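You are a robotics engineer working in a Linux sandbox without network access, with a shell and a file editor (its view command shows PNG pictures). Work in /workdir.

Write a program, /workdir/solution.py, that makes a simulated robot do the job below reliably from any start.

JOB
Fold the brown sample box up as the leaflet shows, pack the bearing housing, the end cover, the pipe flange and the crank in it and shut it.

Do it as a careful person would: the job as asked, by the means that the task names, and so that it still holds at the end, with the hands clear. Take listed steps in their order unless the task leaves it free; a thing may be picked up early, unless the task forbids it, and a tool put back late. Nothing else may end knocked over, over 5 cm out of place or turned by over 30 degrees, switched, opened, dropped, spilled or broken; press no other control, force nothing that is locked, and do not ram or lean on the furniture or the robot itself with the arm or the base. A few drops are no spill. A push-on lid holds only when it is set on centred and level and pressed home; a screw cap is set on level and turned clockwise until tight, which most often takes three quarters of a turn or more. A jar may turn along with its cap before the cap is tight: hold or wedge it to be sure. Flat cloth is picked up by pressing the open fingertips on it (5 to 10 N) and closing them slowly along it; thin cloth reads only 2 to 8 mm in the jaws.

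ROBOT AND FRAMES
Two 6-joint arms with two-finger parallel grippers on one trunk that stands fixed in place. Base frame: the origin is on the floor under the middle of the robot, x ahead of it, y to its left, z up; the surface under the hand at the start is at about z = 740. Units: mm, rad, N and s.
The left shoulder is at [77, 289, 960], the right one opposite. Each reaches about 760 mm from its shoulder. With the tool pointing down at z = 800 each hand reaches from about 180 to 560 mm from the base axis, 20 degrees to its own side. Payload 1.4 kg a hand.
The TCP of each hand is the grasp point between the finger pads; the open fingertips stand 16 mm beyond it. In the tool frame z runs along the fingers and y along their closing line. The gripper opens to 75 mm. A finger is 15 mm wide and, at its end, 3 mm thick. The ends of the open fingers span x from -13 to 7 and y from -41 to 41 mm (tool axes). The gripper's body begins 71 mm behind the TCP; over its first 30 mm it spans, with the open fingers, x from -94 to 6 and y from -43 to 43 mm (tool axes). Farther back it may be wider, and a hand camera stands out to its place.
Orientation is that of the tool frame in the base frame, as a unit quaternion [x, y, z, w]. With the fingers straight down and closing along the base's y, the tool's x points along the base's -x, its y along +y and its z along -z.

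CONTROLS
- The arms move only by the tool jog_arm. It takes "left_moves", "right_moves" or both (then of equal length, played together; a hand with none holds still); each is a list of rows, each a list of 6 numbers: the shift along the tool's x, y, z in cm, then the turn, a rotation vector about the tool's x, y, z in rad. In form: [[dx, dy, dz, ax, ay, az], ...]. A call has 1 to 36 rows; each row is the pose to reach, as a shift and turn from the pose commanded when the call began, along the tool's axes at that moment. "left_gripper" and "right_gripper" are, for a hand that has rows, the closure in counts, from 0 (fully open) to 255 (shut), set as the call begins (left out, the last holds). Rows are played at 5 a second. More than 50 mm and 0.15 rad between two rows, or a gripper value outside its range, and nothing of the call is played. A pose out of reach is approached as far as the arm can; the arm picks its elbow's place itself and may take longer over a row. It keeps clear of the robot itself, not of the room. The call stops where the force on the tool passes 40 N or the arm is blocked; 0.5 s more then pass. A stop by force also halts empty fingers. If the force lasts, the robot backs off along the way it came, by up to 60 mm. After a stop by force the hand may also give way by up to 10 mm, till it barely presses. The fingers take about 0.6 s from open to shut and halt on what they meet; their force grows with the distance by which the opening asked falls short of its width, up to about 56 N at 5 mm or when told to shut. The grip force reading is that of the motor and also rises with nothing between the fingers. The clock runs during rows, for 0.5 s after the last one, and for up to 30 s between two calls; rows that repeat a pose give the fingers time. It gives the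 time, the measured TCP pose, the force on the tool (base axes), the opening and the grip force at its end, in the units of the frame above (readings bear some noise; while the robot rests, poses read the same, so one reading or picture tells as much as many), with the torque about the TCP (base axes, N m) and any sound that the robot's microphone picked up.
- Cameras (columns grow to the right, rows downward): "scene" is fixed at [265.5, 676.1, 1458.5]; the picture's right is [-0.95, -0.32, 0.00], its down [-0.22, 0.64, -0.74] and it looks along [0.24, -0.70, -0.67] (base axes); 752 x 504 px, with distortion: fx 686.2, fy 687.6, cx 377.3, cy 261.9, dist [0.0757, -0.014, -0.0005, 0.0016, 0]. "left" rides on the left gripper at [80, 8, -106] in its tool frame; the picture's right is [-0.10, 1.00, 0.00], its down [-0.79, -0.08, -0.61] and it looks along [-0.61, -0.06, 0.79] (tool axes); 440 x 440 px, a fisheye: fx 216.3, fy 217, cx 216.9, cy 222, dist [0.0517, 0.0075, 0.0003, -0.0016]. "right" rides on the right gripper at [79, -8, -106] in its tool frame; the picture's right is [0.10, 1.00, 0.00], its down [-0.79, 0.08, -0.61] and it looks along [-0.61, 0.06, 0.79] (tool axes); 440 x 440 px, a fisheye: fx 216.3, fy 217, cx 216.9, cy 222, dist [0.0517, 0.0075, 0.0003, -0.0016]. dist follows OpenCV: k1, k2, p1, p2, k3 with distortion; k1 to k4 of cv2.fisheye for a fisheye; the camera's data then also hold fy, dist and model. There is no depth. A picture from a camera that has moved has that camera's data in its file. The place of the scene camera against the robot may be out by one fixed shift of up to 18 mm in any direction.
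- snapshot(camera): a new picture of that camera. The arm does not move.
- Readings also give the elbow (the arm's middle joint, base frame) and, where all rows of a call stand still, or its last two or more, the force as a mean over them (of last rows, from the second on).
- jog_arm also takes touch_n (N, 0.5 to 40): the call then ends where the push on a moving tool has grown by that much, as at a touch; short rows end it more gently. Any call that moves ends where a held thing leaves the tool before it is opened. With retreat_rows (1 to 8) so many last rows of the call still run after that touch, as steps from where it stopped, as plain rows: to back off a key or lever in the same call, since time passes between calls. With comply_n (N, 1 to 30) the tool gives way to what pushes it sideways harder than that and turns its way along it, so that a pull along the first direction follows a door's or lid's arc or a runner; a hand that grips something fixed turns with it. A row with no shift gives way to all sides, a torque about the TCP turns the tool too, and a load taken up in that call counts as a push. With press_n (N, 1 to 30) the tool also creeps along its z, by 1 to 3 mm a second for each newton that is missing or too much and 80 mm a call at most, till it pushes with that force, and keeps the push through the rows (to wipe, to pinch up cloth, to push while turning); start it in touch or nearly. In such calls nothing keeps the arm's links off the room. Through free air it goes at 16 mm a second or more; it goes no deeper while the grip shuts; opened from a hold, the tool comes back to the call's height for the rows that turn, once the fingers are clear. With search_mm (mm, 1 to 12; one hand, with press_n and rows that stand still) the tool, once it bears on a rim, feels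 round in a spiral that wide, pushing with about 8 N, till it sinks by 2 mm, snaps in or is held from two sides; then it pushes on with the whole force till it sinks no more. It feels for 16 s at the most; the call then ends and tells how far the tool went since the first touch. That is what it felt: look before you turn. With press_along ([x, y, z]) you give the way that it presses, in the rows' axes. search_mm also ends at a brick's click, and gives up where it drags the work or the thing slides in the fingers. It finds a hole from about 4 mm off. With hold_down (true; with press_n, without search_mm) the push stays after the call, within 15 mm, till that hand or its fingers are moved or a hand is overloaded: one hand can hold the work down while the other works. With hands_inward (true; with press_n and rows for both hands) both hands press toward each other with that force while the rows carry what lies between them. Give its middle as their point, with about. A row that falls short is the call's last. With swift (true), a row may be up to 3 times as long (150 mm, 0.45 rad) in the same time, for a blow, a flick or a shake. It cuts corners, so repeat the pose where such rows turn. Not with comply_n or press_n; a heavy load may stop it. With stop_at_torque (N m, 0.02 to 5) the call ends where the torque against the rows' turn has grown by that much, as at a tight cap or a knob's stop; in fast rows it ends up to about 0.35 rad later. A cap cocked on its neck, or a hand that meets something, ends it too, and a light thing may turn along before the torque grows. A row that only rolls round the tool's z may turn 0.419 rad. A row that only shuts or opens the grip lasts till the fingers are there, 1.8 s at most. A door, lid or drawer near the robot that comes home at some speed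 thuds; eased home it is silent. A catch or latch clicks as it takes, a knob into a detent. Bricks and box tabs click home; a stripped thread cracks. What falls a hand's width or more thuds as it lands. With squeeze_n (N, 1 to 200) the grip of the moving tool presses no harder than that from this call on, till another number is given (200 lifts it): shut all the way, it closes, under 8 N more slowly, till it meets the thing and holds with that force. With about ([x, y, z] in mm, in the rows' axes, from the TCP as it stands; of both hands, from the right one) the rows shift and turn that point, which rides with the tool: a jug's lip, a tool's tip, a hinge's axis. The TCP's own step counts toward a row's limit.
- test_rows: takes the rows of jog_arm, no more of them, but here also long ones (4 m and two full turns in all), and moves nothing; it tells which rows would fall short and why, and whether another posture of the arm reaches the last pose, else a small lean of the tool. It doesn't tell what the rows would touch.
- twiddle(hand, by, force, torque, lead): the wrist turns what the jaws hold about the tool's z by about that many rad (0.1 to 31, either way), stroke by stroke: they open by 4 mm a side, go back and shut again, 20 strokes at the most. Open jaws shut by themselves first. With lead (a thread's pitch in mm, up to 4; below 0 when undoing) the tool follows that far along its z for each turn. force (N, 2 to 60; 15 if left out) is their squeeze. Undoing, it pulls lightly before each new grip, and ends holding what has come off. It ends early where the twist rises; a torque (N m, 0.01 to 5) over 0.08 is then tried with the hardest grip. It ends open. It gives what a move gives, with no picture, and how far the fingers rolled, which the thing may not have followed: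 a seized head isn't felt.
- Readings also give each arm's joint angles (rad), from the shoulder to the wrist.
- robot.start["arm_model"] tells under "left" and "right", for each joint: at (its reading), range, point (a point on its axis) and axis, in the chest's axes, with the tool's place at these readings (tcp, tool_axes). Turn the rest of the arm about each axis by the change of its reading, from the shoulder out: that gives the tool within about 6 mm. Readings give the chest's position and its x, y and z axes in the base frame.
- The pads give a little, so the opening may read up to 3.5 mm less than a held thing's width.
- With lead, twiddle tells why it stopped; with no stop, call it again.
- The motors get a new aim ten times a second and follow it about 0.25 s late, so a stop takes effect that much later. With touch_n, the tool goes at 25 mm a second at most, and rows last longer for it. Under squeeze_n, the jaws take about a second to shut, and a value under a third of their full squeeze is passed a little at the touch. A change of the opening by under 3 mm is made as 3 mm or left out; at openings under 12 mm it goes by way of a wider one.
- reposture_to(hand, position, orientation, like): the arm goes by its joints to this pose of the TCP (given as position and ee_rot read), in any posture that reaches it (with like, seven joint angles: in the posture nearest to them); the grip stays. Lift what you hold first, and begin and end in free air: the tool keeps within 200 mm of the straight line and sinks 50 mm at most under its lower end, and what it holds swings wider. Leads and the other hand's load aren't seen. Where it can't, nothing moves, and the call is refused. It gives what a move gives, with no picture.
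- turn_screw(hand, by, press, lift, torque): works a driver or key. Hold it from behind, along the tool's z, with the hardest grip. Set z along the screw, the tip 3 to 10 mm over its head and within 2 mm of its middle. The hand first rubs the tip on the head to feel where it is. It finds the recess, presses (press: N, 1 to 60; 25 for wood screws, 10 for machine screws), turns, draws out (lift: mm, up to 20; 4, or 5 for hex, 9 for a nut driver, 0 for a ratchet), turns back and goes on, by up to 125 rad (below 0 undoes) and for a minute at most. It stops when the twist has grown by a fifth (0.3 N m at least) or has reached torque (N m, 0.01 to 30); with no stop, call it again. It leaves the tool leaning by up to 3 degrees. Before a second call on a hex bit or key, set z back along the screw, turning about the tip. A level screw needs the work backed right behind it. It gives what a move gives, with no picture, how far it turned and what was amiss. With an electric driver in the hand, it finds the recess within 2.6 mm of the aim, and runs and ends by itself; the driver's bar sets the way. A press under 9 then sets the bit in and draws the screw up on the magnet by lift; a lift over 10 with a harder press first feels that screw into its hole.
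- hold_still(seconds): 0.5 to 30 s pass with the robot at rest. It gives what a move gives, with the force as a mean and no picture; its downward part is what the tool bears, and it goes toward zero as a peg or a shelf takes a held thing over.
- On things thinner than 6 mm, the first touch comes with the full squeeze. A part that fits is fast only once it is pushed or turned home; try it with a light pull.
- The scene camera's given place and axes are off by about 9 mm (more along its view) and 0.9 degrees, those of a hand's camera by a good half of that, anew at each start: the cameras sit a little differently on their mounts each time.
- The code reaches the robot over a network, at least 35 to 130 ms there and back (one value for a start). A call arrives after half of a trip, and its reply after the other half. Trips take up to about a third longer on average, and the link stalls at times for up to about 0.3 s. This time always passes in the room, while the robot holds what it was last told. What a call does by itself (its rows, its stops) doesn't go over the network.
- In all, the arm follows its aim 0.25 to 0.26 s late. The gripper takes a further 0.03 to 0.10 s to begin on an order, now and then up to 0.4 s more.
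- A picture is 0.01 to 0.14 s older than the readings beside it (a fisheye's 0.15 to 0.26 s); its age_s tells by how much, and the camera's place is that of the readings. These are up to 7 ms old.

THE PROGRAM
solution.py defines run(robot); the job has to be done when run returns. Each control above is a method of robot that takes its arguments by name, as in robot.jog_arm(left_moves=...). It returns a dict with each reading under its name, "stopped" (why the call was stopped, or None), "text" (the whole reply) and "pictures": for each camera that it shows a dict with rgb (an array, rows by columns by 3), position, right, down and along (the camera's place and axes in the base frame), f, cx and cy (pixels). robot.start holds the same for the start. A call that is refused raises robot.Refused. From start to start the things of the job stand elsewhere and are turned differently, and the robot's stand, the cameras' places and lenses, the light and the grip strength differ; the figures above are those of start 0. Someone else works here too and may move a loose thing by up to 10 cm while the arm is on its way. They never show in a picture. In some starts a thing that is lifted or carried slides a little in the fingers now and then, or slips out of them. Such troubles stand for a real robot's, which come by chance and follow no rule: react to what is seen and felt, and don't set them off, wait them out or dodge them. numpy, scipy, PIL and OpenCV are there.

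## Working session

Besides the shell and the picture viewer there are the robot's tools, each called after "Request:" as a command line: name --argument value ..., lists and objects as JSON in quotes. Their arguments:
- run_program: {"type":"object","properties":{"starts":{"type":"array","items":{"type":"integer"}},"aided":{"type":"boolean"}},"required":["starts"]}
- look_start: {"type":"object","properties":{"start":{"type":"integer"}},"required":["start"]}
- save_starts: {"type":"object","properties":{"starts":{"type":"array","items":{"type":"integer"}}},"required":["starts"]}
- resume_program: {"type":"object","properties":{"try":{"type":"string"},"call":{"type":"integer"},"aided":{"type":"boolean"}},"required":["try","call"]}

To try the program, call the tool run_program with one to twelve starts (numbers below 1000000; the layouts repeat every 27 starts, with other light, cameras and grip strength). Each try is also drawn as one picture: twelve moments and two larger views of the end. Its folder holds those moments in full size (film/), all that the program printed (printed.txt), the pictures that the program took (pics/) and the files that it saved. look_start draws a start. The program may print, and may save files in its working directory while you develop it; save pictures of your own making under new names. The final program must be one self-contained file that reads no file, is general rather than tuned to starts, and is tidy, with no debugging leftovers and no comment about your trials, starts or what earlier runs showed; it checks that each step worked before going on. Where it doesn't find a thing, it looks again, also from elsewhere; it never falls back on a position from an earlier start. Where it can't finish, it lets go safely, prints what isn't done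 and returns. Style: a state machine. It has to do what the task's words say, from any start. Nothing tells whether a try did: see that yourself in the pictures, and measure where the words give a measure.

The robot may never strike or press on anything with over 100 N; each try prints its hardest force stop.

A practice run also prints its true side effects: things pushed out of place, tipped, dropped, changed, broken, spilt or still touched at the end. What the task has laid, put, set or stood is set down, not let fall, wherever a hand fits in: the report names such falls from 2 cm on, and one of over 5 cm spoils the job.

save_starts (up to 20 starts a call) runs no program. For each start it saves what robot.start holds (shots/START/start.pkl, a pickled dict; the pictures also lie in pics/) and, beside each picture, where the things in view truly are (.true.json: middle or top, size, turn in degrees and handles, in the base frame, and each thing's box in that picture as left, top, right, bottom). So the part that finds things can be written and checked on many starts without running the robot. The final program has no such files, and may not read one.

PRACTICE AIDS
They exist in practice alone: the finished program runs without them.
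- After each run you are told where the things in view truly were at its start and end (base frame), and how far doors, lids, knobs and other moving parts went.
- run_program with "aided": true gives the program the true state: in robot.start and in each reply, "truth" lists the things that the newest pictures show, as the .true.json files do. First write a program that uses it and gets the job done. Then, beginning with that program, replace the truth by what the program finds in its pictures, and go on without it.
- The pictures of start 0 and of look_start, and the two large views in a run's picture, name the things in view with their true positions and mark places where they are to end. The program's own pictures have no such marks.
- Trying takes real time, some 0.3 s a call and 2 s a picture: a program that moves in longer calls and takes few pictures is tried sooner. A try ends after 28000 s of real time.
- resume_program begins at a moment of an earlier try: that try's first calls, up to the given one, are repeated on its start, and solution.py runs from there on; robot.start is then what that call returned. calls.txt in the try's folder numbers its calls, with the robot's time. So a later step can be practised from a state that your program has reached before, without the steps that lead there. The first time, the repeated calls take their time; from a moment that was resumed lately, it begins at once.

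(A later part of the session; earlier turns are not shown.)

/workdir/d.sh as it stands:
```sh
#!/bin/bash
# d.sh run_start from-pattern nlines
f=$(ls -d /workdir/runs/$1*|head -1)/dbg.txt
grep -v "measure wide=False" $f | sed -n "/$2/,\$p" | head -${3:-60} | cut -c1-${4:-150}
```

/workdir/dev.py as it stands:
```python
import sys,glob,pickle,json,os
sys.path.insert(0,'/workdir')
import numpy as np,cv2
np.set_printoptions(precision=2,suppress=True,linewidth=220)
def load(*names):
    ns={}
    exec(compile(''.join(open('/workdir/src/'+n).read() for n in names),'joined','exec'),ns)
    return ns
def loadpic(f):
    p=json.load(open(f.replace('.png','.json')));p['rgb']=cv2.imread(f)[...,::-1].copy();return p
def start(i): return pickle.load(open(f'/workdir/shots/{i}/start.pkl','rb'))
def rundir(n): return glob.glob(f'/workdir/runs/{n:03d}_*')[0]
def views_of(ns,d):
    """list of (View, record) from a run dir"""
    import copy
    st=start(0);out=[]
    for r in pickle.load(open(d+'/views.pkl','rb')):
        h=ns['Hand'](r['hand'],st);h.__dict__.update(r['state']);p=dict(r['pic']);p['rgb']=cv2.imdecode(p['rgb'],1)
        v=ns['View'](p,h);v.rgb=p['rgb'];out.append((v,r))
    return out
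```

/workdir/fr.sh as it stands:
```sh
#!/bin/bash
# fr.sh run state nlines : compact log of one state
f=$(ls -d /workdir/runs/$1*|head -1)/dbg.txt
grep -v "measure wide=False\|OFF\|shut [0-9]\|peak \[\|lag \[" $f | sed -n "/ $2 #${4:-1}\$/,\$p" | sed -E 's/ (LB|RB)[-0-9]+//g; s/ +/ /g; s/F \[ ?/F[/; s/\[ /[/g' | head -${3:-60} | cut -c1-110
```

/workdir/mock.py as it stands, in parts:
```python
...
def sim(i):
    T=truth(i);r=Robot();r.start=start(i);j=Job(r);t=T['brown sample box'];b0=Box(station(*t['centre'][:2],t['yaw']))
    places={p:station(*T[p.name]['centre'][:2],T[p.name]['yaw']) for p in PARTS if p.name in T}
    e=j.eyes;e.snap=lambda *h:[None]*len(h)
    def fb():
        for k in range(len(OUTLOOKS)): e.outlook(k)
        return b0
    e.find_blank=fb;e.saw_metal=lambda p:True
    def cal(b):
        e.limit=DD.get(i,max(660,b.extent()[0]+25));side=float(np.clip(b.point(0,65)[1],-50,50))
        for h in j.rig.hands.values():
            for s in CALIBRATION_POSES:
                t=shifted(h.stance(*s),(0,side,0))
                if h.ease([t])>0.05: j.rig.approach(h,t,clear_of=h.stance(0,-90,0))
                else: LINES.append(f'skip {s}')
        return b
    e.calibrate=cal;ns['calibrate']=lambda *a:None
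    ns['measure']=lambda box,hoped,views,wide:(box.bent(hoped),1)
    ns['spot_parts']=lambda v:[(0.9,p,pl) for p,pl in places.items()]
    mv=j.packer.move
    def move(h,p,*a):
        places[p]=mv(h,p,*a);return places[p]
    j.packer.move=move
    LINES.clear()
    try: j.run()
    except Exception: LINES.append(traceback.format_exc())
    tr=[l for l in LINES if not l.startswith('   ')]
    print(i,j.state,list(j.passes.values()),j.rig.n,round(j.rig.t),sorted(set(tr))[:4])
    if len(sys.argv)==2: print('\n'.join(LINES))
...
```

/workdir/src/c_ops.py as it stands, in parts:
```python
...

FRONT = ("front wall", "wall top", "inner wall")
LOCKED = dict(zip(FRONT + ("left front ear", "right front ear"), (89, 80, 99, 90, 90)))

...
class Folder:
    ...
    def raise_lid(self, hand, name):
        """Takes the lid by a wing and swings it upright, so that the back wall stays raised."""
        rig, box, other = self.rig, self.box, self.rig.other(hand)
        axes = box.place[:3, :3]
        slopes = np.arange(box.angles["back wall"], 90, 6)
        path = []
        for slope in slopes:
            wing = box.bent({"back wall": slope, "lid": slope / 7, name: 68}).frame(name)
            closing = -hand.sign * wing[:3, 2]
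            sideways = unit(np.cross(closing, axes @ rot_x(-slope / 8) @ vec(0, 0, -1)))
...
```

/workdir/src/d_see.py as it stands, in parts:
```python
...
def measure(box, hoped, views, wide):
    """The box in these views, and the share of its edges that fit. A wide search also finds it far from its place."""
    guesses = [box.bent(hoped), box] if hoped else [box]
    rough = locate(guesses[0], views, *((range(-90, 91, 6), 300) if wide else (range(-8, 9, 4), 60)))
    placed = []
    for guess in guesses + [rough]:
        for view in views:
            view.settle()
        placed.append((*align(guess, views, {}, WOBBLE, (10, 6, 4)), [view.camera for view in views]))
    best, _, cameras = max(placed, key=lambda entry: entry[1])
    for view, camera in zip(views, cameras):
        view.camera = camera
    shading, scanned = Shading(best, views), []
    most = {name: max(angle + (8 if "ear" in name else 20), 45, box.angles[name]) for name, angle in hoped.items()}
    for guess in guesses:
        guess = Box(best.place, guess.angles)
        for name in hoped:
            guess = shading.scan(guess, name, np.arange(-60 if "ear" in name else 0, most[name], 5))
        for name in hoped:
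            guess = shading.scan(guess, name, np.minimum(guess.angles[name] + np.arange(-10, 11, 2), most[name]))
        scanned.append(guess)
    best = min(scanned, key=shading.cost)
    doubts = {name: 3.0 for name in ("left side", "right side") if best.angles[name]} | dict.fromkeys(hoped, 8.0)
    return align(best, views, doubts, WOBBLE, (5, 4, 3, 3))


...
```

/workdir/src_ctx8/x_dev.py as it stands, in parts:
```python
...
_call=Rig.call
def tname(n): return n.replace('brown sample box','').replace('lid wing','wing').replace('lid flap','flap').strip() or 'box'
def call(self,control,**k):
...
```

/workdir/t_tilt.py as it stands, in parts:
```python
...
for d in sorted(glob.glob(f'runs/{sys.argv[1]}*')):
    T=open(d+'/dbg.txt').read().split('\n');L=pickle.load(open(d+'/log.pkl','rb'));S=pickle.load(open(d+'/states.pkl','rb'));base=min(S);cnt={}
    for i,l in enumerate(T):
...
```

```bash
cd /workdir; cat > t_T.py <<'E'
from dev import *
import glob,pickle,sys
SHORT={'left side':'LS','right side':'RS','left front ear':'LF','right front ear':'RF','front wall':'F','wall top':'T','inner wall':'I','back wall':'B'}
def tname(n): return n.replace('brown sample box','').replace('lid wing','wing').replace('lid flap','flap').strip() or 'box'
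for d in sorted(sum([glob.glob(f'runs/{p}*') for p in sys.argv[1:]],[])):
    try: L=pickle.load(open(d+'/log.pkl','rb'))
    except: continue
    cur={};rows=[]
    for i,l in enumerate(L):
        for t in l['r'].get('truth',[]):
            n=tname(t['name'])
            if n in SHORT: cur[SHORT[n]]=t['now']
        rows.append(dict(cur))
    k=next((i for i,r in enumerate(rows) if r.get('F',0)>86),None)
    if k is None: continue
    print(d[5:],end=' ')
    b=rows[k-4];print('before',' '.join(f"{n}{b.get(n,0):.1f}" for n in('LS','RS','LF','RF')))
    for r in rows[k:k+6]:
        if r['F']<70: break
        print('      ',' '.join(f"{n}{r.get(n,0):.1f}" for n in('LS','RS','LF','RF','F','T','I','B')))
E
python3 t_T.py 068 065
```

```text
065_start27 before LS92.3 RS91.9 LF87.6 RF84.6
       LS92.3 RS89.9 LF90.0 RF90.1 F90.7 T9.5 I33.0 B0.4
       LS92.3 RS89.9 LF90.1 RF90.1 F90.7 T18.2 I44.1 B0.4
       LS92.3 RS89.9 LF90.2 RF90.1 F90.7 T41.9 I45.6 B0.4
       LS92.3 RS89.9 LF89.8 RF89.9 F90.5 T68.5 I46.0 B0.4
       LS91.9 RS90.0 LF89.5 RF89.4 F87.8 T97.1 I43.8 B0.4
       LS91.9 RS90.0 LF89.5 RF89.4 F87.7 T97.1 I43.6 B0.4
065_start28 before LS92.3 RS91.6 LF95.4 RF83.6
       LS92.3 RS89.1 LF95.4 RF90.1 F90.7 T11.3 I26.4 B0.2
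       LS92.3 RS89.1 LF95.4 RF93.2 F90.9 T26.0 I33.2 B0.2
       LS92.3 RS89.0 LF95.4 RF93.2 F90.8 T50.3 I33.2 B0.2
       LS92.3 RS89.0 LF95.4 RF89.8 F90.5 T69.3 I38.2 B0.2
       LS92.0 RS90.0 LF93.9 RF89.8 F90.4 T98.0 I37.9 B0.2
       LS92.0 RS90.1 LF93.2 RF89.9 F90.6 T98.1 I38.0 B0.2
065_start33 before LS92.3 RS91.9 LF91.4 RF85.2
       LS92.3 RS90.5 LF91.4 RF90.1 F90.7 T10.1 I33.8 B0.3
       LS92.3 RS90.5 LF91.4 RF90.5 F90.8 T20.6 I45.6 B0.3
       LS92.3 RS90.5 LF91.4 RF90.5 F90.7 T42.0 I47.2 B0.3
       LS92.3 RS90.5 LF91.4 RF89.9 F90.6 T67.7 I47.2 B0.3
       LS91.9 RS90.5 LF90.5 RF89.4 F87.2 T91.4 I49.2 B0.3
       LS91.9 RS90.5 LF89.5 RF89.4 F87.5 T93.6 I47.1 B0.3
065_start37 before LS92.3 RS91.0 LF80.5 RF78.9
       LS92.3 RS85.9 LF90.1 RF90.1 F90.6 T9.1 I31.9 B0.3
       LS92.3 RS85.9 LF90.2 RF90.2 F90.7 T17.0 I45.6 B0.3
       LS92.3 RS86.0 LF90.1 RF90.4 F90.7 T37.2 I50.2 B0.3
       LS87.5 RS87.5 LF90.0 RF90.8 F90.6 T64.5 I50.2 B0.3
       LS89.3 RS89.3 LF89.5 RF89.5 F89.7 T92.6 I48.1 B0.3
       LS89.5 RS89.5 LF89.5 RF89.5 F89.1 T94.2 I46.1 B0.3
065_start38 before LS90.4 RS90.3 LF91.2 RF90.9
       LS90.4 RS90.3 LF91.2 RF90.9 F90.7 T4.8 I22.6 B7.9
       LS90.4 RS90.3 LF91.9 RF92.2 F90.8 T10.3 I31.0 B7.9
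       LS90.1 RS90.3 LF104.3 RF104.5 F91.4 T14.7 I37.9 B7.9
       LS90.0 RS90.3 LF108.0 RF108.2 F91.6 T27.9 I39.5 B7.9
       LS90.0 RS90.3 LF108.0 RF108.2 F91.5 T53.3 I38.7 B7.9
       LS90.1 RS90.3 LF108.0 RF108.2 F91.6 T71.8 I37.0 B7.9
065_start40 before LS91.9 RS90.1 LF85.0 RF-13.9
       LS90.3 RS89.1 LF89.3 RF-16.9 F86.6 T12.4 I38.7 B0.2
       LS90.3 RS87.6 LF89.6 RF-16.9 F90.1 T20.5 I50.5 B0.2
       LS90.3 RS85.6 LF89.7 RF-16.9 F90.3 T36.0 I61.3 B0.2
       LS90.3 RS83.5 LF89.8 RF-16.9 F90.5 T64.5 I64.2 B0.2
       LS90.3 RS83.0 LF89.3 RF-16.9 F86.8 T77.8 I62.9 B0.2
       LS90.3 RS82.4 LF89.2 RF-16.9 F85.1 T77.9 I62.8 B0.2
065_start51 before LS92.3 RS83.9 LF87.8 RF85.5
       LS92.2 RS83.9 LF90.1 RF90.2 F90.7 T3.6 I19.6 B9.1
       LS92.2 RS83.9 LF90.5 RF90.8 F90.7 T8.0 I24.8 B9.1
       LS92.1 RS83.9 LF94.5 RF93.3 F90.9 T9.2 I26.8 B9.1
       LS91.9 RS83.9 LF100.5 RF98.0 F91.2 T9.8 I27.3 B9.1
       LS91.7 RS83.9 LF109.8 RF103.6 F91.7 T13.5 I32.6 B9.1
       LS91.6 RS83.9 LF112.0 RF104.7 F91.8 T16.1 I34.4 B9.1
068_start28 before LS92.5 RS91.4 LF94.3 RF84.2
       LS92.5 RS89.6 LF94.3 RF90.1 F90.7 T9.8 I36.6 B0.2
       LS92.5 RS89.6 LF94.3 RF92.3 F90.8 T17.3 I51.2 B0.2
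       LS92.5 RS89.6 LF94.3 RF92.4 F90.8 T33.4 I58.3 B0.2
       LS92.5 RS89.6 LF94.3 RF92.4 F90.8 T61.0 I58.5 B0.2
       LS91.9 RS89.5 LF94.3 RF89.7 F90.2 T78.9 I59.4 B0.2
       LS91.9 RS89.5 LF94.3 RF89.6 F90.1 T81.7 I56.1 B0.2
068_start29 before LS92.3 RS92.3 LF87.0 RF88.3
       LS92.0 RS92.3 LF90.0 RF90.0 F90.6 T8.6 I33.6 B0.2
       LS92.0 RS92.3 LF90.1 RF90.1 F90.7 T14.8 I48.9 B0.2
       LS92.0 RS92.3 LF90.1 RF90.1 F90.7 T15.7 I69.1 B0.2
       LS92.0 RS92.3 LF90.1 RF90.1 F90.7 T15.7 I102.0 B0.2
       LS92.0 RS92.3 LF89.4 RF89.4 F85.8 T12.6 I126.2 B0.2
       LS92.0 RS92.3 LF89.4 RF89.4 F85.9 T12.6 I126.4 B0.2
068_start31 before LS92.3 RS92.3 LF89.0 RF87.8
       LS92.3 RS92.3 LF90.1 RF90.0 F90.7 T9.3 I36.2 B0.2
       LS92.3 RS92.3 LF90.1 RF90.1 F90.7 T15.8 I51.7 B0.2
       LS92.3 RS92.3 LF90.1 RF90.1 F90.7 T18.8 I75.2 B0.2
       LS92.3 RS92.3 LF90.0 RF90.0 F90.6 T17.8 I106.8 B0.2
068_start33 before LS92.3 RS90.6 LF90.7 RF81.5
       LS92.3 RS87.4 LF90.7 RF90.1 F90.7 T11.0 I38.8 B0.2
       LS92.3 RS87.4 LF90.7 RF90.2 F90.7 T17.8 I51.1 B0.2
       LS92.3 RS87.4 LF90.7 RF90.2 F90.7 T27.5 I60.4 B0.2
       LS92.3 RS87.4 LF90.7 RF90.2 F90.7 T51.4 I64.6 B0.2
       LS91.9 RS88.2 LF90.7 RF89.5 F89.4 T77.8 I63.8 B0.2
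       LS91.9 RS88.2 LF90.7 RF89.1 F86.1 T78.7 I63.2 B0.2
068_start37 before LS91.6 RS91.6 LF85.2 RF85.1
       LS90.0 RS90.3 LF90.1 RF90.0 F90.7 T9.8 I35.4 B0.2
       LS90.0 RS90.3 LF90.1 RF90.1 F90.7 T16.3 I49.3 B0.2
       LS90.0 RS90.3 LF90.1 RF90.1 F90.7 T26.3 I60.8 B0.2
       LS90.0 RS90.3 LF90.1 RF90.1 F90.7 T30.2 I89.7 B0.2
068_start38 before LS92.3 RS92.3 LF87.2 RF90.0
       LS92.2 RS92.3 LF90.0 RF90.0 F90.7 T9.0 I35.7 B0.3
       LS92.2 RS92.3 LF90.1 RF90.4 F90.7 T15.3 I50.0 B0.3
       LS92.2 RS92.3 LF90.1 RF90.4 F90.7 T21.5 I67.8 B0.3
       LS92.2 RS92.3 LF90.0 RF90.4 F90.6 T20.1 I102.2 B0.3
068_start43 before LS92.3 RS91.3 LF87.5 RF84.3
       LS92.3 RS89.5 LF90.0 RF90.0 F90.7 T9.1 I35.5 B0.2
       LS92.3 RS89.5 LF90.1 RF90.1 F90.7 T15.4 I50.1 B0.2
       LS92.3 RS89.5 LF90.1 RF90.1 F90.7 T24.9 I62.8 B0.2
       LS92.3 RS89.5 LF90.1 RF90.1 F90.7 T26.5 I89.7 B0.2
       LS92.3 RS89.5 LF89.4 RF89.2 F86.1 T22.9 I119.9 B0.2
       LS92.3 RS89.5 LF89.4 RF89.3 F86.5 T22.7 I121.0 B0.2
068_start51 before LS91.5 RS91.7 LF84.7 RF85.8
       LS90.0 RS90.8 LF90.1 RF90.0 F90.7 T9.7 I36.4 B0.3
       LS90.0 RS90.8 LF90.1 RF90.1 F90.7 T16.5 I49.8 B0.3
       LS90.0 RS90.8 LF90.1 RF90.1 F90.7 T31.6 I55.1 B0.3
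       LS90.0 RS90.8 LF90.1 RF90.1 F90.7 T59.9 I55.0 B0.3
       LS90.0 RS90.8 LF89.4 RF89.5 F88.3 T82.7 I53.1 B0.3
       LS90.0 RS90.8 LF89.3 RF89.3 F85.8 T85.2 I51.9 B0.3
```

```bash
cd /workdir; diff <(sed -n '/def follow/,/def ear_paths/p' runs/065_start28/solution.py) <(sed -n '/def follow/,/def ear_paths/p' runs/068_start28/solution.py); diff <(sed -n '/def front(/,/def flap/p' runs/065_start28/solution.py) <(sed -n '/def front(/,/def flap/p' runs/068_start28/solution.py); ./fr.sh 065_start28 front 24; ./fr.sh 065_start27 front 24
```

```text
13c13
<             self.fold(rig.right, "inner wall", (0, 70), stages, lean=(-30, -5))
---
>             self.fold(rig.right, "inner wall", (0, 50, -20), stages, lean=(-30, -5))
15c15
<             folder.hold(rig.left, pinning(rig.left, box.point(0, 70, CARD), -box.place[:3, 1]))
---
>             folder.hold(rig.left, pinning(rig.left, box.point(0, 50, CARD), -box.place[:3, 1], -20))
282 t=514 front #1
 carry left 13
288 t=532 front #2
 seen (384,-109,0.6) LS88 RS88 LF94 RF83
 true (384,-109,1.1) LS90 RS87 LF95 RF85
 > lift right inner wall
 297 r narrowed [0.6 -143. 0.1] F[-0.2 -0.1 -6.3] w 32.8
 299 r pinched [-0. -143.5 -1.9] F[-0.2 -1. -20.5] w 32.2
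 301 r rolled [0.2 -136.2 10.3] F[0.3 -0.2 -16.7] w 31.9
303 t=560 front #3
 seen (384,-108,0.9) LS89 RS87 LF94 RF83 I16
 true (384,-107,1.1) LS90 RS87 LF95 RF85 I12
 > seat_ears right
 308 r seated [-72.6 -75.1 36.1] F[-0.2 0. -3.8] w 0.0
 311 r seated [68. -75.4 35.5] F[0.2 0. -4.4] w 0.0
 > sweep right inner wall
 325 r follow 69/69 extra 0.6 [-1.4 -48.2 20.9] F[-0. -1.4 -7.2] w 23.8
328 t=612 front #4
 seen (383,-109,0.9) LS90 RS88 LF94 RF83 F58 T44 I19
 true (384,-107,0.7) LS92 RS90 LF93 RF87 F52 T56 I18
 > roll_in right
 338 r follow 37/38 extra -2.0 [-0.8 -56.8 28. ] F[-0.3 3.1 -6.3] w 46.5
 344 r pressed [-0.7 -77.7 2.7] F[-0.3 0.6 -20. ] w 12.9
 STOP 345 stopped in row 4 (right hand): the held thing left the tool; the commanded pose is now the measured 
293 t=542 front #1
 carry right 13
299 t=560 front #2
 seen (384,-106,-1.5) LS87 RS92 LF82 RF79
 true (385,-105,-1.1) LS86 RS92 LF88 RF85
 > lift right inner wall
 308 r narrowed [0.5 -142.1 -0.2] F[-0.1 -0.1 -6.1] w 38.2
 310 r pinched [0.8 -142.8 -1.1] F[-0.1 -1.5 -20.8] w 37.6
 312 r rolled [0.8 -135.1 10.6] F[0.4 -0.9 -16.8] w 36.5
314 t=587 front #3
 seen (384,-107,-1.3) LS87 RS92 LF82 RF79 I14
 true (385,-106,-1.1) LS86 RS92 LF88 RF85 I10
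 > lift right inner wall
 323 r narrowed [0.5 -142.8 0.7] F[0. 0.3 -6.9] w 31.7
 325 r pinched [0.1 -143.8 -0.6] F[-0.1 -0.7 -21.2] w 31.3
 327 r rolled [0.1 -136.2 11.3] F[0.4 -0.3 -17.6] w 31.3
329 t=615 front #4
 seen (384,-106,-1.4) LS87 RS92 LF82 RF79 I20
 true (385,-106,-1.1) LS86 RS92 LF88 RF85 I19
 > seat_ears right
 334 r seated [-70.9 -72.3 36. ] F[-0.2 -0.3 -3.9] w 0.0
 337 r seated [71.1 -75.9 35.6] F[-0. 0.1 -4.4] w 0.0
 > sweep right inner wall
 351 r follow 68/68 extra -0.3 [-0.1 -49. 18. ] F[-0.2 -1.1 -5.4] w 23.9
```

```bash
cd /workdir; python3 tr.py 065_start28 315 327 right; echo; python3 tr.py 065_start27 341 353 right; diff <(sed -n '/^def crease_moment/,/^class Box/p' runs/065_start28/solution.py) <(sed -n '/^def crease_moment/,/^class Box/p' runs/068_start28/solution.py); diff runs/065_start28/solution.py runs/068_start28/solution.py | grep -v "^---" | cut -c1-160 | head -120
```

```text
315 jog_ r [  -0.7 -154.4   35.7] aim [  -0.  -153.3   33.2] z[ 0. 50.] F[-0.   0.7 -1. ] w24 I12 RB81 LB85 RF84 RS92 LF95 
316 jog_ r [  -1.  -143.6   10.2] aim [  -3.3 -127.3   13.3] z[-0. 51.] F[ 0.   4.6 -2.5] w24  
317 jog_ r [  -1.4 -136.1   35.1] aim [  -1.9 -121.1   43.1] z[-0. 50.] F[-0.1  3.3  0.9] w24 I22 T7 F9 
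318 jog_ r [  -1.4 -120.2   58.4] aim [ -2.1 -99.8  67.1] z[-0. 50.] F[ 0.   5.1 -0.4] w24 B2 I29 T12 F20 
319 jog_ r [  -0.6 -100.2   71.3] aim [ -1.8 -81.3  79. ] z[-0. 50.] F[ 0.1  4.9 -0.4] w24 B0 F43 RF86 RS90 
320 jog_ r [ -0.3 -67.6  80.7] aim [ -1.4 -57.9  81.3] z[-0. 50.] F[-0.1  3.2 -2.2] w24 I24 T9 F73 RF88 
321 jog_ r [ -1.  -44.6  72.7] aim [ -1.9 -40.2  64.5] z[ 0. 39.] F[-0.1  2.5 -5.2] w24 I26 T11 F91 RF90 
322 jog_ r [ -1.5 -35.8  63.3] aim [ -1.9 -32.1  51.2] z[-1. 31.] F[ 0.3  2.8 -6.9] w24 I33 T26 RF93 LS92 
323 jog_ r [ -1.1 -29.3  51. ] aim [ -2.5 -30.8  38. ] z[-0. 26.] F[ 0.1  1.3 -6.6] w24 T50 
324 jog_ r [ -1.5 -30.   37.7] aim [ -4.1 -37.5  22.3] z[-0. 18.] F[ 0.   0.  -7.3] w24 I38 T69 RF90 
325 jog_ r [ -1.4 -36.2  22.1] aim [ -5.9 -46.4   7.4] z[-0. 10.] F[-0.1 -1.  -7.3] w24 T98 LF94 RS90 
326 hold r [ -0.1 -35.2  22.5] aim [ -4.9 -45.5   7.4] z[-0. 10.] F[-0.  -0.9 -7.5] w24  
327 jog_ r [  -1.5 -101.5  100.9] aim [   1.  -102.3  103.8] z[-1. 49.] F[ 0.4 -0.7  1.7] w24 I18 T56 F52 

341 jog_ r [  -0.2 -153.6   36.9] aim [  -0.  -152.6   35.7] z[ 0. 49.] F[ 0.1  0.5 -0.4] w24 I19 RB80 LB90 RF85 RS92 LF88 
342 jog_ r [  -1.1 -139.    11.8] aim [  -2.9 -127.1   15.9] z[-1. 52.] F[ 0.1  3.3 -1.1] w24 I22 T2 
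343 jog_ r [  -1.7 -130.7   39.8] aim [  -1.2 -120.5   46.1] z[-0. 51.] F[-0.1  2.2  0.7] w24 I27 B4 T5 F7 
344 jog_ r [  -0.2 -117.7   58.9] aim [ -1.3 -99.7  67.4] z[ 0. 50.] F[-0.3  4.4 -0.6] w24 I33 B7 T8 F13 
345 jog_ r [  0.2 -98.4  69.8] aim [ -0.9 -79.   80. ] z[ 1. 49.] F[-0.3  4.5  0.8] w24 I34 B5 T10 F38 RF86 RS90 
346 jog_ r [  0.3 -65.   76.4] aim [ -0.7 -55.4  82.1] z[-0. 50.] F[-0.2  2.2  0.4] w24 I30 B2 T7 F77 RF89 LF89 
347 jog_ r [ -0.2 -47.5  67.4] aim [ -1.5 -39.5  64.2] z[ 0. 37.] F[-0.3  2.8 -3.1] w24 I33 B0 T10 F91 RF90 LF90 
348 jog_ r [  0.2 -41.3  59.5] aim [ -1.7 -32.   50.6] z[ 1. 28.] F[-0.3  3.6 -6. ] w24 I44 T18 
349 jog_ r [ -0.  -35.9  48.8] aim [ -2.5 -31.3  37.2] z[ 0. 23.] F[-0.2  2.5 -7. ] w24 I46 T42 
350 jog_ r [ -0.1 -36.5  35.6] aim [ -4.4 -38.6  21.4] z[ 0. 16.] F[-0.3  0.9 -7.6] w24 T68 LS92 
351 jog_ r [ -0.1 -37.   19.1] aim [ -5.6 -45.8   8.1] z[0. 9.] F[-0.2 -0.8 -5.4] w24 I44 T97 F88 
352 hold r [  2.3 -37.3  19.1] aim [ -3.2 -46.1   8.1] z[0. 9.] F[-0.2 -0.8 -5.4] w24  
353 jog_ r [   1.  -103.1  100.2] aim [   2.9 -103.3  103.8] z[-2. 49.] F[ 0.4 -0.7  1.8] w24 I24 T55 F50 RF87 
548c548
<     def lift(self, hand, name, along=0.0, roll=32.0):
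>     def lift(self, hand, name, along=0.0, roll=34.0):
552c552,553
<         heel = vec(8 if name == "inner wall" else 12, along, CARD / 2)
>         beyond, slack = (0.5, 3.0) if name == "inner wall" else (8.0, 4.5)
>         heel = vec(beyond + 3.5, along, CARD / 2)
562,569c563,572
<         rig.move({hand: [at(level, wide, 0, 4), at(level, wide, 2), at(level, wide, 14)]}, step=10)
<         rig.move({hand: at(level, wide - 8, 14)}, grip={hand: 10}, rest=2, squeeze_n=8)
<         heel[0] = 2 if name == "inner wall" else 6
<         if name == "inner wall" and hand.width > width + 3.5:
<             rig.move({hand: at(level, hand.width, 7)}, step=12)
<             rig.move({hand: at(level, width + 1.5, 7)}, grip={hand: width + 1}, squeeze_n=200, rest=1)
<             rig.move({hand: hand.aim}, grip={hand: 10}, squeeze_n=4)
<             REP(hand, 'narrowed')
>         for tries_left in (2, 1, 0):
>             rig.move({hand: [at(level, wide, 0, 4), at(level, wide, 2), at(level, wide, 14)]}, step=10)
>             rig.move({hand: at(level, wide - 8, 14)}, grip={hand: 10}, rest=2, squeeze_n=8)
>             excess = hand.width - width - beyond
>             REP(hand, 'touched')
>             if abs(excess) < slack or not tries_left:
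>                 break
>             rig.move({hand: [at(level, wide, 2), at(level, wide, 0, 6)]}, step=12, grip={hand: wide}, squeeze_n=200)
>             heel[0] -= np.clip(excess, -5, 5) if hand.width > 20 else 4
>         heel[0] = apply(inverse(frame) @ hand.pose, fingertip(way, hand.width))[0]
571c574
<         rig.move({hand: hand.aim}, squeeze_n=13, rest=2)
>         rig.move({hand: hand.aim}, squeeze_n=13, rest=1)
574,575c577,579
<         rig.move({hand: [at(15, pinched, 21), at(roll, pinched, 19)]}, step=45, turn_step=6)
<         rig.call("hold_still", seconds=2)
>         rig.move({hand: at(2, pinched, 22)}, step=45)
>         rig.move({hand: [at(18, pinched, 21), at(roll, pinched, 17)]}, step=45, turn_step=4.5, squeeze_n=18)
>         rig.call("hold_still", seconds=3)
736c740
<         """Turns the curled inner wall down behind the front wall and presses its tabs into their slots."""
>         """One finger rights the front wall while the other turns the inner wall down; both press its tabs home."""
739,752c743,748
<         local, axes = inverse(frame), frame[:3, :3]
<         begin = np.array([box.angles[k] for k in FRONT])
<         keys = np.array([begin - (8, 0, 0), (91, begin[1] + 6, begin[2] + 6), (91, 97, max(40, begin[2] + 8))])
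<         slopes = np.maximum.accumulate(keys.sum(1))
<         opening, lean = 46.0, -5.0
<         way = best_way(hand, frame, [((-10, 0, 60), lean), ((10, 0, 10), lean)])
<         finger = fingertip(way, opening + 2)
<         stations = []
<         for slope in np.arange(slopes[0], slopes[-1], 3):
<             angles = [np.interp(slope, slopes, k) for k in keys.T]
<             leaf = local @ box.bent(dict(zip(FRONT, angles))).leaf("inner wall")
<             force = vec(np.interp(slope, (slopes[0], slopes[1], 185, 225), (1, 3.5, 2.5, 0)), 0,
<                         np.interp(slope, (120, 170, 220), (0, -4, -6)))
<             stations.append((across(frame, apply(leaf, (-27, 0, -CARD / 2)), lean, way, finger), axes @ force))
>         axes = frame[:3, :3]
>         begin = apply(inverse(frame) @ box.leaf("inner wall"), (-18, 0, 0))[0] - 45
>         way = best_way(hand, frame, [((begin, 0, 24), -45), ((0, 0, 5), 0)])
>         outer = fingertip(-way, 42)
>         stations = [(across(frame, (x, 0, 24), -45, way, outer), axes[:, 0] * np.interp(x, (-45, -22, -7), (0, 3, 6)))
>                     for x in np.arange(begin, -6, 2.5)]
754,758c750,756
<         rig.travel({hand: shifted(stations[0][0], axes @ vec(-8, 0, 14))}, grip={hand: opening})
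<         self.follow(hand, stations, finger)
<         for width, height, force in ((34, 16, 4), (25, 10, 6), (25, 4, 8), (25, 5, 3), (0, 5, 1)):
<             astride = across(frame, (max(width, 10) / 2 - CARD / 2, 0, height), lean * width / 40, way)
<             rig.move({hand: hand.pressing(astride, axes @ vec(0.5, 0, -force))}, step=8, grip={hand: width},
>         rig.travel({hand: shifted(stations[0][0], (0, 0, 25))}, grip={hand: 42})
>         rig.move({hand: stations[0][0]}, step=12)
>         self.follow(hand, stations, outer, most=2)
>         for height, lean, opening, inward, down in ((25, -32, 38, 5, 3), (24, -17, 34, 3.5, 5), (18, -7, 30, 2, 6),
>                                                     (10, -3, 25, 1, 6), (4, -3, 25, 0.5, 8), (5, -3, 25, 0.5, 3)):
>             target = across(frame, (-2, 0, height), lean, way, fingertip(-way, opening))
>             rig.move({hand: hand.pressing(target, axes @ vec(inward, 0, -down))}, step=10, grip={hand: opening},
760c758,760
<             REP(hand, f'shut {width}')
>             REP(hand, f'shut {opening}', fingertip(-way, opening))
>         astride = across(frame, (3.6, 0, 5), 0, way)
>         rig.move({hand: hand.pressing(astride, axes @ vec(0.5, 0, -1))}, step=8, grip={hand: 0})
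1075c1075
<             total += np.where(label > 0, 1 - card + card * uneven, card).sum()
>             total += np.where(label > 0, 1 - card + 0.3 * card * uneven, card).sum()
1360,1361c1360,1363
<     def view(self, hand):
<         return View(self.rig.call("snapshot", camera=hand.name)["pictures"][hand.name], hand)
>     def snap(self, *hands):
>         """A view from each of these hands, once the arms have come to rest."""
>         self.rig.call("hold_still", seconds=0.8)
>         return [View(self.rig.call("snapshot", camera=hand.name)["pictures"][hand.name], hand) for hand in hands]
1371,1372c1373,1374
<         self.rig.travel(targets, grip=dict.fromkeys(targets, 0), squeeze_n=200, rest=2)
<         return [self.view(hand) for hand in targets]
>         self.rig.travel(targets, grip=dict.fromkeys(targets, 0), squeeze_n=200)
>         return self.snap(*targets)
1399,1400c1401,1402
<                     rig.approach(hand, target, clear_of=hand.stance(0, -90, 0), rest=2)
<                     view = self.view(hand)
>                     rig.approach(hand, target, clear_of=hand.stance(0, -90, 0))
>                     view, = self.snap(hand)
1466c1468
<                    for back, lean in ((-25, 0), (10, 0), (30, 15), (60, 30), (100, 35), (150, 35))]
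>                    for back, lean in ((-25, 0), (10, 12), (30, 18), (60, 30), (100, 35), (150, 35))]
1472,1473c1474,1477
<         self.rig.approach(hand, stance, grip={hand: 0}, squeeze_n=200, rest=2)
<         return identify(spot_parts(self.view(hand)), 0.62).get(part)
>         self.rig.approach(hand, stance, grip={hand: 0}, squeeze_n=200)
>         found = spot_parts(*self.snap(hand))
>         there = [entry for entry in found if gap(entry[2], place)[0] < 25]
>         return (identify(there, 0.45) | identify(found, 0.62)).get(part)
1648c1652
<         """Tips a flat panel up; once its edge stands clear, pins the card at a point and sweeps the panel on."""
>         """Tips a flat panel up; once its edge stands clear, pins the card (x, y, lean) and sweeps the panel on."""
1653,1654c1657,1658
<             other = self.rig.other(hand)
<             folder.hold(other, pinning(other, box.point(*pin, CARD), -box.hinge(list(stages[-1])[0])[:3, 0]))
>             other, (x, y, lean) = self.rig.other(hand), pin
>             folder.hold(other, pinning(other, box.point(x, y, CARD), -box.hinge(list(stages[-1])[0])[:3, 0], lean))
1713c1717
<                 self.fold(hand, name, (72 if side == "left" else -72, 0), [{name: 138}], along, crush=True, ease_out=True)
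>                 self.fold(hand, name, (72 if side == "left" else -72, 0, -8), [{name: 138}], along, crush=True, ease_out=True)
1723,1724c1727,1730
<         box, folder = self.look(), self.folder
```

```bash
cd /workdir; python3 tr.py 068_start29 406 421 right; echo; python3 tr.py 068_start29 429 446 right; echo;  python3 tr.py 068_start28 418 432 right
```

```text
406 jog_ r [   1.3 -127.5   67.5] aim [  -0.  -125.1   65.2] z[ 1. 71.] F[-0.1  1.5 -1.3] w42 I73 T4 RB95 LB86 F46 RS92 LS92 RF89 LF88 
407 jog_ r [   1.4 -127.4   43.5] aim [  -0.  -125.1   40.2] z[ 1. 71.] F[-0.1  1.6 -1.6] w42  
408 jog_ r [  -1.3 -103.7   41.4] aim [  -0.3 -102.4   41.8] z[-0. 71.] F[0.3 0.5 0.1] w42  
409 jog_ r [ -1.8 -73.8  45.3] aim [ -1.9 -71.3  47.3] z[-1. 74.] F[ 0.2  0.9 -0. ] w42 I78 F68 
410 jog_ r [ -1.8 -55.3  40.2] aim [ -2.5 -48.9  37.1] z[-1. 56.] F[ 0.   3.3 -3.4] w38 I82 F87 
411 jog_ r [ -1.4 -54.   30.5] aim [ -1.4 -52.6  24.6] z[-0. 33.] F[-0.   1.2 -4. ] w34 T8 I102 F90 
412 jog_ r [ -0.8 -57.2  22.3] aim [ -1.4 -58.4  11.8] z[ 0. 15.] F[-0.   0.6 -5.7] w29 I124 T10 F87 
413 jog_ r [ -0.1 -59.1  13.5] aim [ -2.  -64.5   2. ] z[-0.  8.] F[ 0.2 -0.3 -6.4] w24 I138 F90 
414 jog_ r [ -0.3 -60.7   3. ] aim [ -3.8 -68.4  -7.8] z[-0.  8.] F[ 0.1 -0.8 -6. ] w24 I139 
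415 jog_ r [  0.2 -60.6   3.7] aim [ -1.  -65.2   2. ] z[-0.  8.] F[ 0.1 -0.9 -0.9] w24  
416 jog_ r [ -0.4 -63.3   3.2] aim [  0.2 -70.6   4.9] z[0. 2.] F[ 0.1 -1.1  1.7] w19 T17 
417 jog_ r [  0.7 -63.8  -0.9] aim [-12.  -83.  -31.2] z[1. 2.] F[  0.   -1.4 -17. ] w18 I134 T26 
418 jog_ r [ -0.2 -63.6   2.9] aim [ -0.  -72.9   6.4] z[1. 3.] F[ 0.  -1.9  2.8] w18  
419 jog_ r [ -2.2 -73.7   5.4] aim [ -0.2 -76.    6.4] z[-1.  1.] F[ 0.4 -0.5  0.5] w60 F52 T10 I80 LF88 RF89 
420 jog_ r [ -1.6 -74.   65.1] aim [ -0.2 -76.   66.4] z[-1.  0.] F[ 0.5 -0.4  0.5] w60  
421 jog_ r [ -1.3 -73.9  65.3] aim [ -0.2 -76.   66.4] z[-1.  0.] F[ 0.4 -0.4  0.4] w60  

429 jog_ r [  -0.3 -120.6   42.7] aim [  -0.  -118.3   40.2] z[ 0. 70.] F[ 0.2  1.5 -1.3] w42 T10 I80 F52 RB95 LB86 RF88 LF88 RS92 LS92 
430 jog_ r [  0.3 -95.5  42.6] aim [ -0.9 -92.7  43.6] z[-0. 72.] F[ 0.1  1.3 -0.8] w42  
431 jog_ r [ -1.5 -68.8  45.5] aim [ -2.4 -61.4  49.4] z[-1. 73.] F[ 0.3  3.  -0.7] w42 F70 
432 jog_ r [ -1.4 -58.7  38.1] aim [ -2.4 -48.9  37.1] z[-0. 55.] F[-0.1  4.1 -3.6] w38 I82 F86 
433 jog_ r [ -0.9 -56.6  30. ] aim [ -1.3 -52.6  24.5] z[-0. 32.] F[ 0.1  2.  -4.1] w34 T13 I100 F90 
434 jog_ r [ -0.3 -60.9  20. ] aim [ -1.4 -58.4  11.8] z[ 0. 13.] F[-0.   1.4 -4.9] w28 I132 T4 F85 
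435 jog_ r [ -0.4 -61.2  18.3] aim [ -2.  -64.5   1.9] z[-0.  7.] F[ 0.3  0.6 -9.3] w27 T6 F86 
436 jog_ r [ -1.9 -63.1   2.5] aim [ -1.9 -63.1   2.5] z[-1.  7.] F[0. 0. 0.] w24 F89 T17 
437 jog_ r [ -0.9 -62.7   0.7] aim [ -3.9 -68.5  -7.8] z[-0.  6.] F[ 0.1 -0.5 -4.7] w24  
438 jog_ r [ -1.1 -63.6   2.2] aim [ -1.  -65.3   2. ] z[-0.  6.] F[ 0.1 -0.5 -0.1] w24  
439 jog_ r [ -2.6 -64.4   2.9] aim [  0.2 -70.6   4.9] z[-1.  5.] F[ 0.4 -1.9  1.3] w20 F91 I138 
440 jog_ r [ -1.6 -65.3  -1.4] aim [-12.1 -83.2 -31.4] z[-0.  4.] F[  0.1  -1.6 -17.3] w20 I137 T18 
441 jog_ r [ -2.  -66.3   2.4] aim [ -0.  -72.9   6.4] z[-1.  4.] F[ 0.3 -2.   2.4] w20  
442 jog_ r [  0.3 -71.    3.2] aim [ -0.  -72.9   6.4] z[0. 1.] F[-0.2 -0.7  2.1] w60 F53 T10 I81 RF89 LF88 
443 jog_ r [ -0.1 -72.3  63.8] aim [ -0.  -72.9  66.4] z[-0.  1.] F[-0.  -0.4  1.4] w60  
444 jog_ r [  0.5 -71.4  64.3] aim [ -0.  -72.9  66.4] z[0. 1.] F[-0.1 -0.5  1.2] w60  
445 jog_ r [  0.5 -71.4  64.3] aim [ -0.  -72.9  66.4] z[0. 1.] F[-0.1 -0.5  1.2] w60  
446 jog_ r [  0.5 -71.4  64.3] aim [ -0.  -72.9  66.4] z[0. 1.] F[-0.1 -0.5  1.2] w60  

418 jog_ r [   2.2 -110.5   41.9] aim [  -0.  -110.1   40.2] z[ 1. 70.] F[-0.1  0.3 -0.1] w42 T52 I62 F52 LB86 RB80 LF89 RF87 RS90 LS92 
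419 jog_ r [ -1.6 -83.7  44.2] aim [ -1.8 -81.   45.7] z[-1. 73.] F[ 0.4  1.1 -0.4] w42  
420 jog_ r [ -1.5 -63.   46.8] aim [ -3.  -54.5  50.1] z[-1. 73.] F[ 0.3  3.5 -0.8] w42 F84 RF89 
421 jog_ r [ -0.9 -58.9  36.6] aim [ -2.7 -48.7  37. ] z[-0. 54.] F[ 0.   3.8 -2.3] w38 F89 
422 jog_ r [ -1.3 -60.9  25. ] aim [ -1.6 -52.4  24.5] z[-0. 30.] F[-0.2  2.2 -1.8] w34 T59 I66 F83 
423 jog_ r [ -1.4 -62.1  16.6] aim [ -1.6 -58.3  11.8] z[-1. 13.] F[ 0.1  1.2 -3.4] w28 I80 T64 F84 
424 jog_ r [ -1.3 -64.1   9.6] aim [ -2.1 -64.3   2. ] z[-0.  6.] F[ 0.   0.3 -4.5] w24 I85 F87 T71 
425 jog_ r [ -1.7 -64.8   0.2] aim [ -3.9 -68.2  -7.8] z[-0.  6.] F[-0.1 -0.2 -4.4] w23 I87 
426 jog_ r [ -1.7 -63.9   1. ] aim [ -1.  -65.2   2. ] z[-0.  6.] F[-0.  -0.4  0.8] w24  
427 jog_ r [ -1.7 -70.6   2.5] aim [  0.2 -70.6   4.9] z[-0.  1.] F[ 0.1 -0.3  1.5] w9 F90 I109 
428 jog_ r [ -0.3 -72.5  -0.2] aim [-12.2 -82.3 -31.2] z[0. 0.] F[ -0.2  -0.4 -18.2] w9  
429 jog_ r [ -2.8 -71.5   2.1] aim [ -0.  -72.9   6.4] z[-1.  0.] F[ 0.2 -0.5  2.6] w9  
430 jog_ r [ -1.6 -75.    2.8] aim [  0.8 -75.    6.4] z[-1. -0.] F[ 0.1 -0.2  2.2] w60 I106 T73 
431 jog_ r [  0.5 -75.1  63.4] aim [  0.8 -75.   66.4] z[-0. -0.] F[ 0.1 -0.1  1.5] w60  
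432 jog_ r [  1.5 -74.   63.7] aim [  0.8 -75.   66.4] z[-0.  0.] F[ 0.  -0.2  1.4] w60  
```

```bash
cd /workdir; ./fr.sh 068_start33 flap 34; echo; ./fr.sh 068_start51 flap 28
```

```text
444 t=766 flap #1
 > lift left flap
 447 l touched [-0.1 273.5 -0.4] F[-0.2 0.7 -13.5] w 41.9
 449 l pinched [0.2 275.7 -1.2] F[0. 1.8 -21.1] w 41.9
 452 l rolled [1.7 259.4 4.2] F[0.6 1.7 -14.1] w 9.8
454 t=785 flap #2
 seen (384,-108,1.3) LS91 RS89 LF90 RF90 F89 T80 I99
 true (386,-106,1.4) LS92 RS90 LF90 RF90 F90 T75 I104
 > lift left flap
 461 l touched [0.8 273.3 -0. ] F[-0.2 0.7 -13.8] w 42.4
 463 l pinched [1.1 276.3 -1.4] F[-0. 1.7 -21.2] w 42.2
 466 l rolled [2.1 259.2 4.7] F[0.4 1.8 -13.9] w 9.0
468 t=806 flap #3
 seen (385,-104,1.4) LS91 RS89 LF90 RF90 F89 T80 I99
 true (386,-102,1.4) LS92 RS90 LF90 RF90 F90 T75 I104
 > lift left flap
 475 l touched [0.5 274. 0. ] F[-0.3 0.6 -13.7] w 41.6
 477 l pinched [0.7 276.6 -1. ] F[-0. 1.7 -21.1] w 41.4
 480 l rolled [2. 260.4 4.1] F[0.2 1.7 -13.5] w 8.6
482 t=828 flap #4
 seen (385,-98,1.3) LS91 RS90 LF90 RF90 F89 T80 I99
 true (386,-97,1.4) LS92 RS90 LF90 RF90 F90 T75 I104
 > lift left flap
 489 l touched [1.4 273.3 -0.5] F[-0.3 0.8 -13.6] w 41.8
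 491 l pinched [1.7 275.5 -1.2] F[-0. 1.8 -21.1] w 41.6
 494 l rolled [2.3 259.4 3.8] F[0.4 1.7 -13.8] w 8.5
496 t=849 flap #5
 seen (385,-94,1.4) LS91 RS89 LF90 RF90 F89 T80 I99
 true (386,-93,1.2) LS92 RS90 LF90 RF90 F90 T75 I104
 > lift left flap
 503 l touched [1.1 274. -0. ] F[-0.2 0.7 -14. ] w 40.3
 505 l pinched [1.4 276. -0.9] F[0. 1.7 -21.3] w 40.2
 508 l rolled [1.6 260.3 4.3] F[0.5 1.7 -13.9] w 9.3
510 t=870 flap #6

409 t=706 flap #1
 > lift left flap
 412 l touched [-0.8 272.9 -0.6] F[-0.1 0.9 -13.6] w 41.8
 414 l pinched [-1.5 274.8 -1.6] F[0. 1.9 -21.1] w 41.3
 417 l rolled [-0.4 257.1 4.6] F[0.4 2.3 -14.5] w 8.5
419 t=725 flap #2
 seen (385,-101,-1.9) LS91 RS91 LF90 RF90 F89 T80 I99
 true (387,-101,-1.4) LS90 RS91 LF90 RF90 F89 T81 I98
 > lift left flap
 426 l touched [0.6 271.6 -0.4] F[-0.1 1. -13.5] w 40.2
 428 l pinched [0.3 273.6 -1.2] F[-0.1 1.8 -21.1] w 40.1
 431 l rolled [1.5 257.1 5.2] F[0.5 2. -14.8] w 9.1
433 t=746 flap #3
 seen (385,-97,-1.8) LS91 RS91 LF90 RF90 F89 T80 I99
 true (387,-97,-1.4) LS90 RS91 LF90 RF90 F89 T81 I98
 > lift left flap
 440 l touched [0.6 272.8 -0.9] F[-0.1 0.9 -13.5] w 40.0
 442 l pinched [0. 273.9 -1.2] F[0.1 1.9 -21.1] w 39.8
 445 l rolled [1. 257.6 4.9] F[0.6 2.1 -14.6] w 9.0
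447 t=767 flap #4
 seen (386,-93,-1.9) LS91 RS91 LF90 RF90 F89 T80 I99 FL-2
 true (387,-92,-1.5) LS90 RS91 LF90 RF90 F89 T81 I98
 > lift left flap
 454 l touched [-0.7 272.9 -0.5] F[-0.2 0.9 -13.5] w 40.9
 456 l pinched [-1. 274.1 -1.6] F[-0. 1.9 -20.8] w 40.6
 459 l rolled [-0.7 256.5 4.7] F[0.5 2.4 -14.5] w 9.4
461 t=789 flap #5
 seen (386,-88,-1.9) LS91 RS91 LF90 RF90 F89 T80 I99
```

```bash
cd /workdir; ./d.sh 068_start40 "sides #1" 60 130 | grep -v "OFF\|peak\|touched\|pinched"; echo;  ./d.sh 068_start42 "sides #1" 30 130| grep -v "OFF\|peak"
```

```text
140 t=222 sides #1
    seen (436,-1,88.7) 
    true (436,-1,88.7) 
   > lift right left side
  TROUBLE sides the right hand can't get to [ 403. -115.  782.]
148 t=231 sides #2
    seen (433,-0,88.7) 
    true (433,-0,88.7) 
   > lift right left side
      160 r rolled [-111.8   29.4   15.9] F [ -1.   -0.2 -16. ] w 35.4
  TROUBLE sides row 2 (row 2: joint 4 at its end (1 is at the shoulder); short by 15.0 mm and 0.017 rad)
166 t=253 sides #3
    seen (435,4,88.6) LS12
    true (433,3,88.4) LS14
   > lift right left side
  TROUBLE sides the right hand can't get to [ 402. -110.  782.]
174 t=261 sides #4
    seen (432,4,88.7) LS14
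    true (433,3,88.4) LS14
   > lift right left side
  TROUBLE sides the right hand can't get to [ 400. -110.  782.]
182 t=267 sides #5
    seen (432,5,88.7) LS12
    true (433,3,88.4) LS14
   > lift right left side
  TROUBLE sides the right hand can't get to [ 399. -109.  782.]
190 t=274 sides #6
    seen (433,4,88.7) LS12
    true (433,3,88.4) LS14
   > lift right left side
  TROUBLE sides the right hand can't get to [ 400. -110.  782.]
198 t=280 sides #7
    seen (432,4,88.7) LS13
    true (433,3,88.4) LS14
   > lift right left side
  TROUBLE sides the right hand can't get to [ 400. -110.  782.]
206 t=286 sides #8
    seen (432,3,88.6) LS14
    true (433,3,88.4) LS14
   > lift right left side
      218 r rolled [-108.    30.1   13. ] F [ -1.1  -0.5 -15.8] w 34.6
220 t=306 sides #9
    seen (435,6,88.7) LS21
    true (432,4,88.6) LS25
   > sweep right left side
      233 r follow 38/39 extra 0.5 [-77.8   0.7  22.3] F [ 4.9  0.2 -3.4] w 24.2
241 t=342 sides #10
    seen (430,5,88.7) LS83 LF-44 LB-42
    true (432,5,88.2) LS82 LF-43 LB-43
   > lift left right side
      259 l rolled [118.2  30.8   9.3] F [  1.   -0.7 -14.5] w 35.2

151 t=254 sides #1
    seen (427,-12,83.0) 
    true (427,-12,83.0) 
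   > lift right left side
      158 r touched [-114.    29.8   -1. ] F [ -1.    0.2 -13.6] w 49.3
      160 r pinched [-115.6   29.5   -2.2] F [ -2.2  -0.1 -20.9] w 49.0
      163 r rolled [-99.6  26.7   3.8] F [ -1.5  -0.4 -13.5] w 9.8
165 t=276 sides #2
    seen (427,-16,83.0) LS16
    true (427,-16,83.0) LS16
   > sweep right left side
      178 r follow 41/41 extra -0.3 [-74.3   0.8  23.7] F [ 4.1 -0.1 -5.5] w 24.1
186 t=313 sides #3
    seen (427,-15,83.2) LS82 LF-43 LB-43
    true (427,-15,83.0) LS82 LF-42 LB-42
   > lift left right side
  TROUBLE sides the left hand can't get to [411. 102. 782.]
194 t=322 sides #4
    seen (427,-15,83.3) LS81 LF-43 LB-43
    true (427,-15,83.0) LS82 LF-42 LB-42
   > lift left right side
  TROUBLE sides the left hand can't get to [410. 102. 782.]
202 t=329 sides #5
    seen (427,-15,83.2) LS81 LF-43 LB-43
    true (427,-15,83.0) LS82 LF-42 LB-42
   > lift left right side
  TROUBLE sides the left hand can't get to [411. 102. 782.]
210 t=336 sides #6
    seen (427,-15,83.3) LS81 LF-43 LB-43
```

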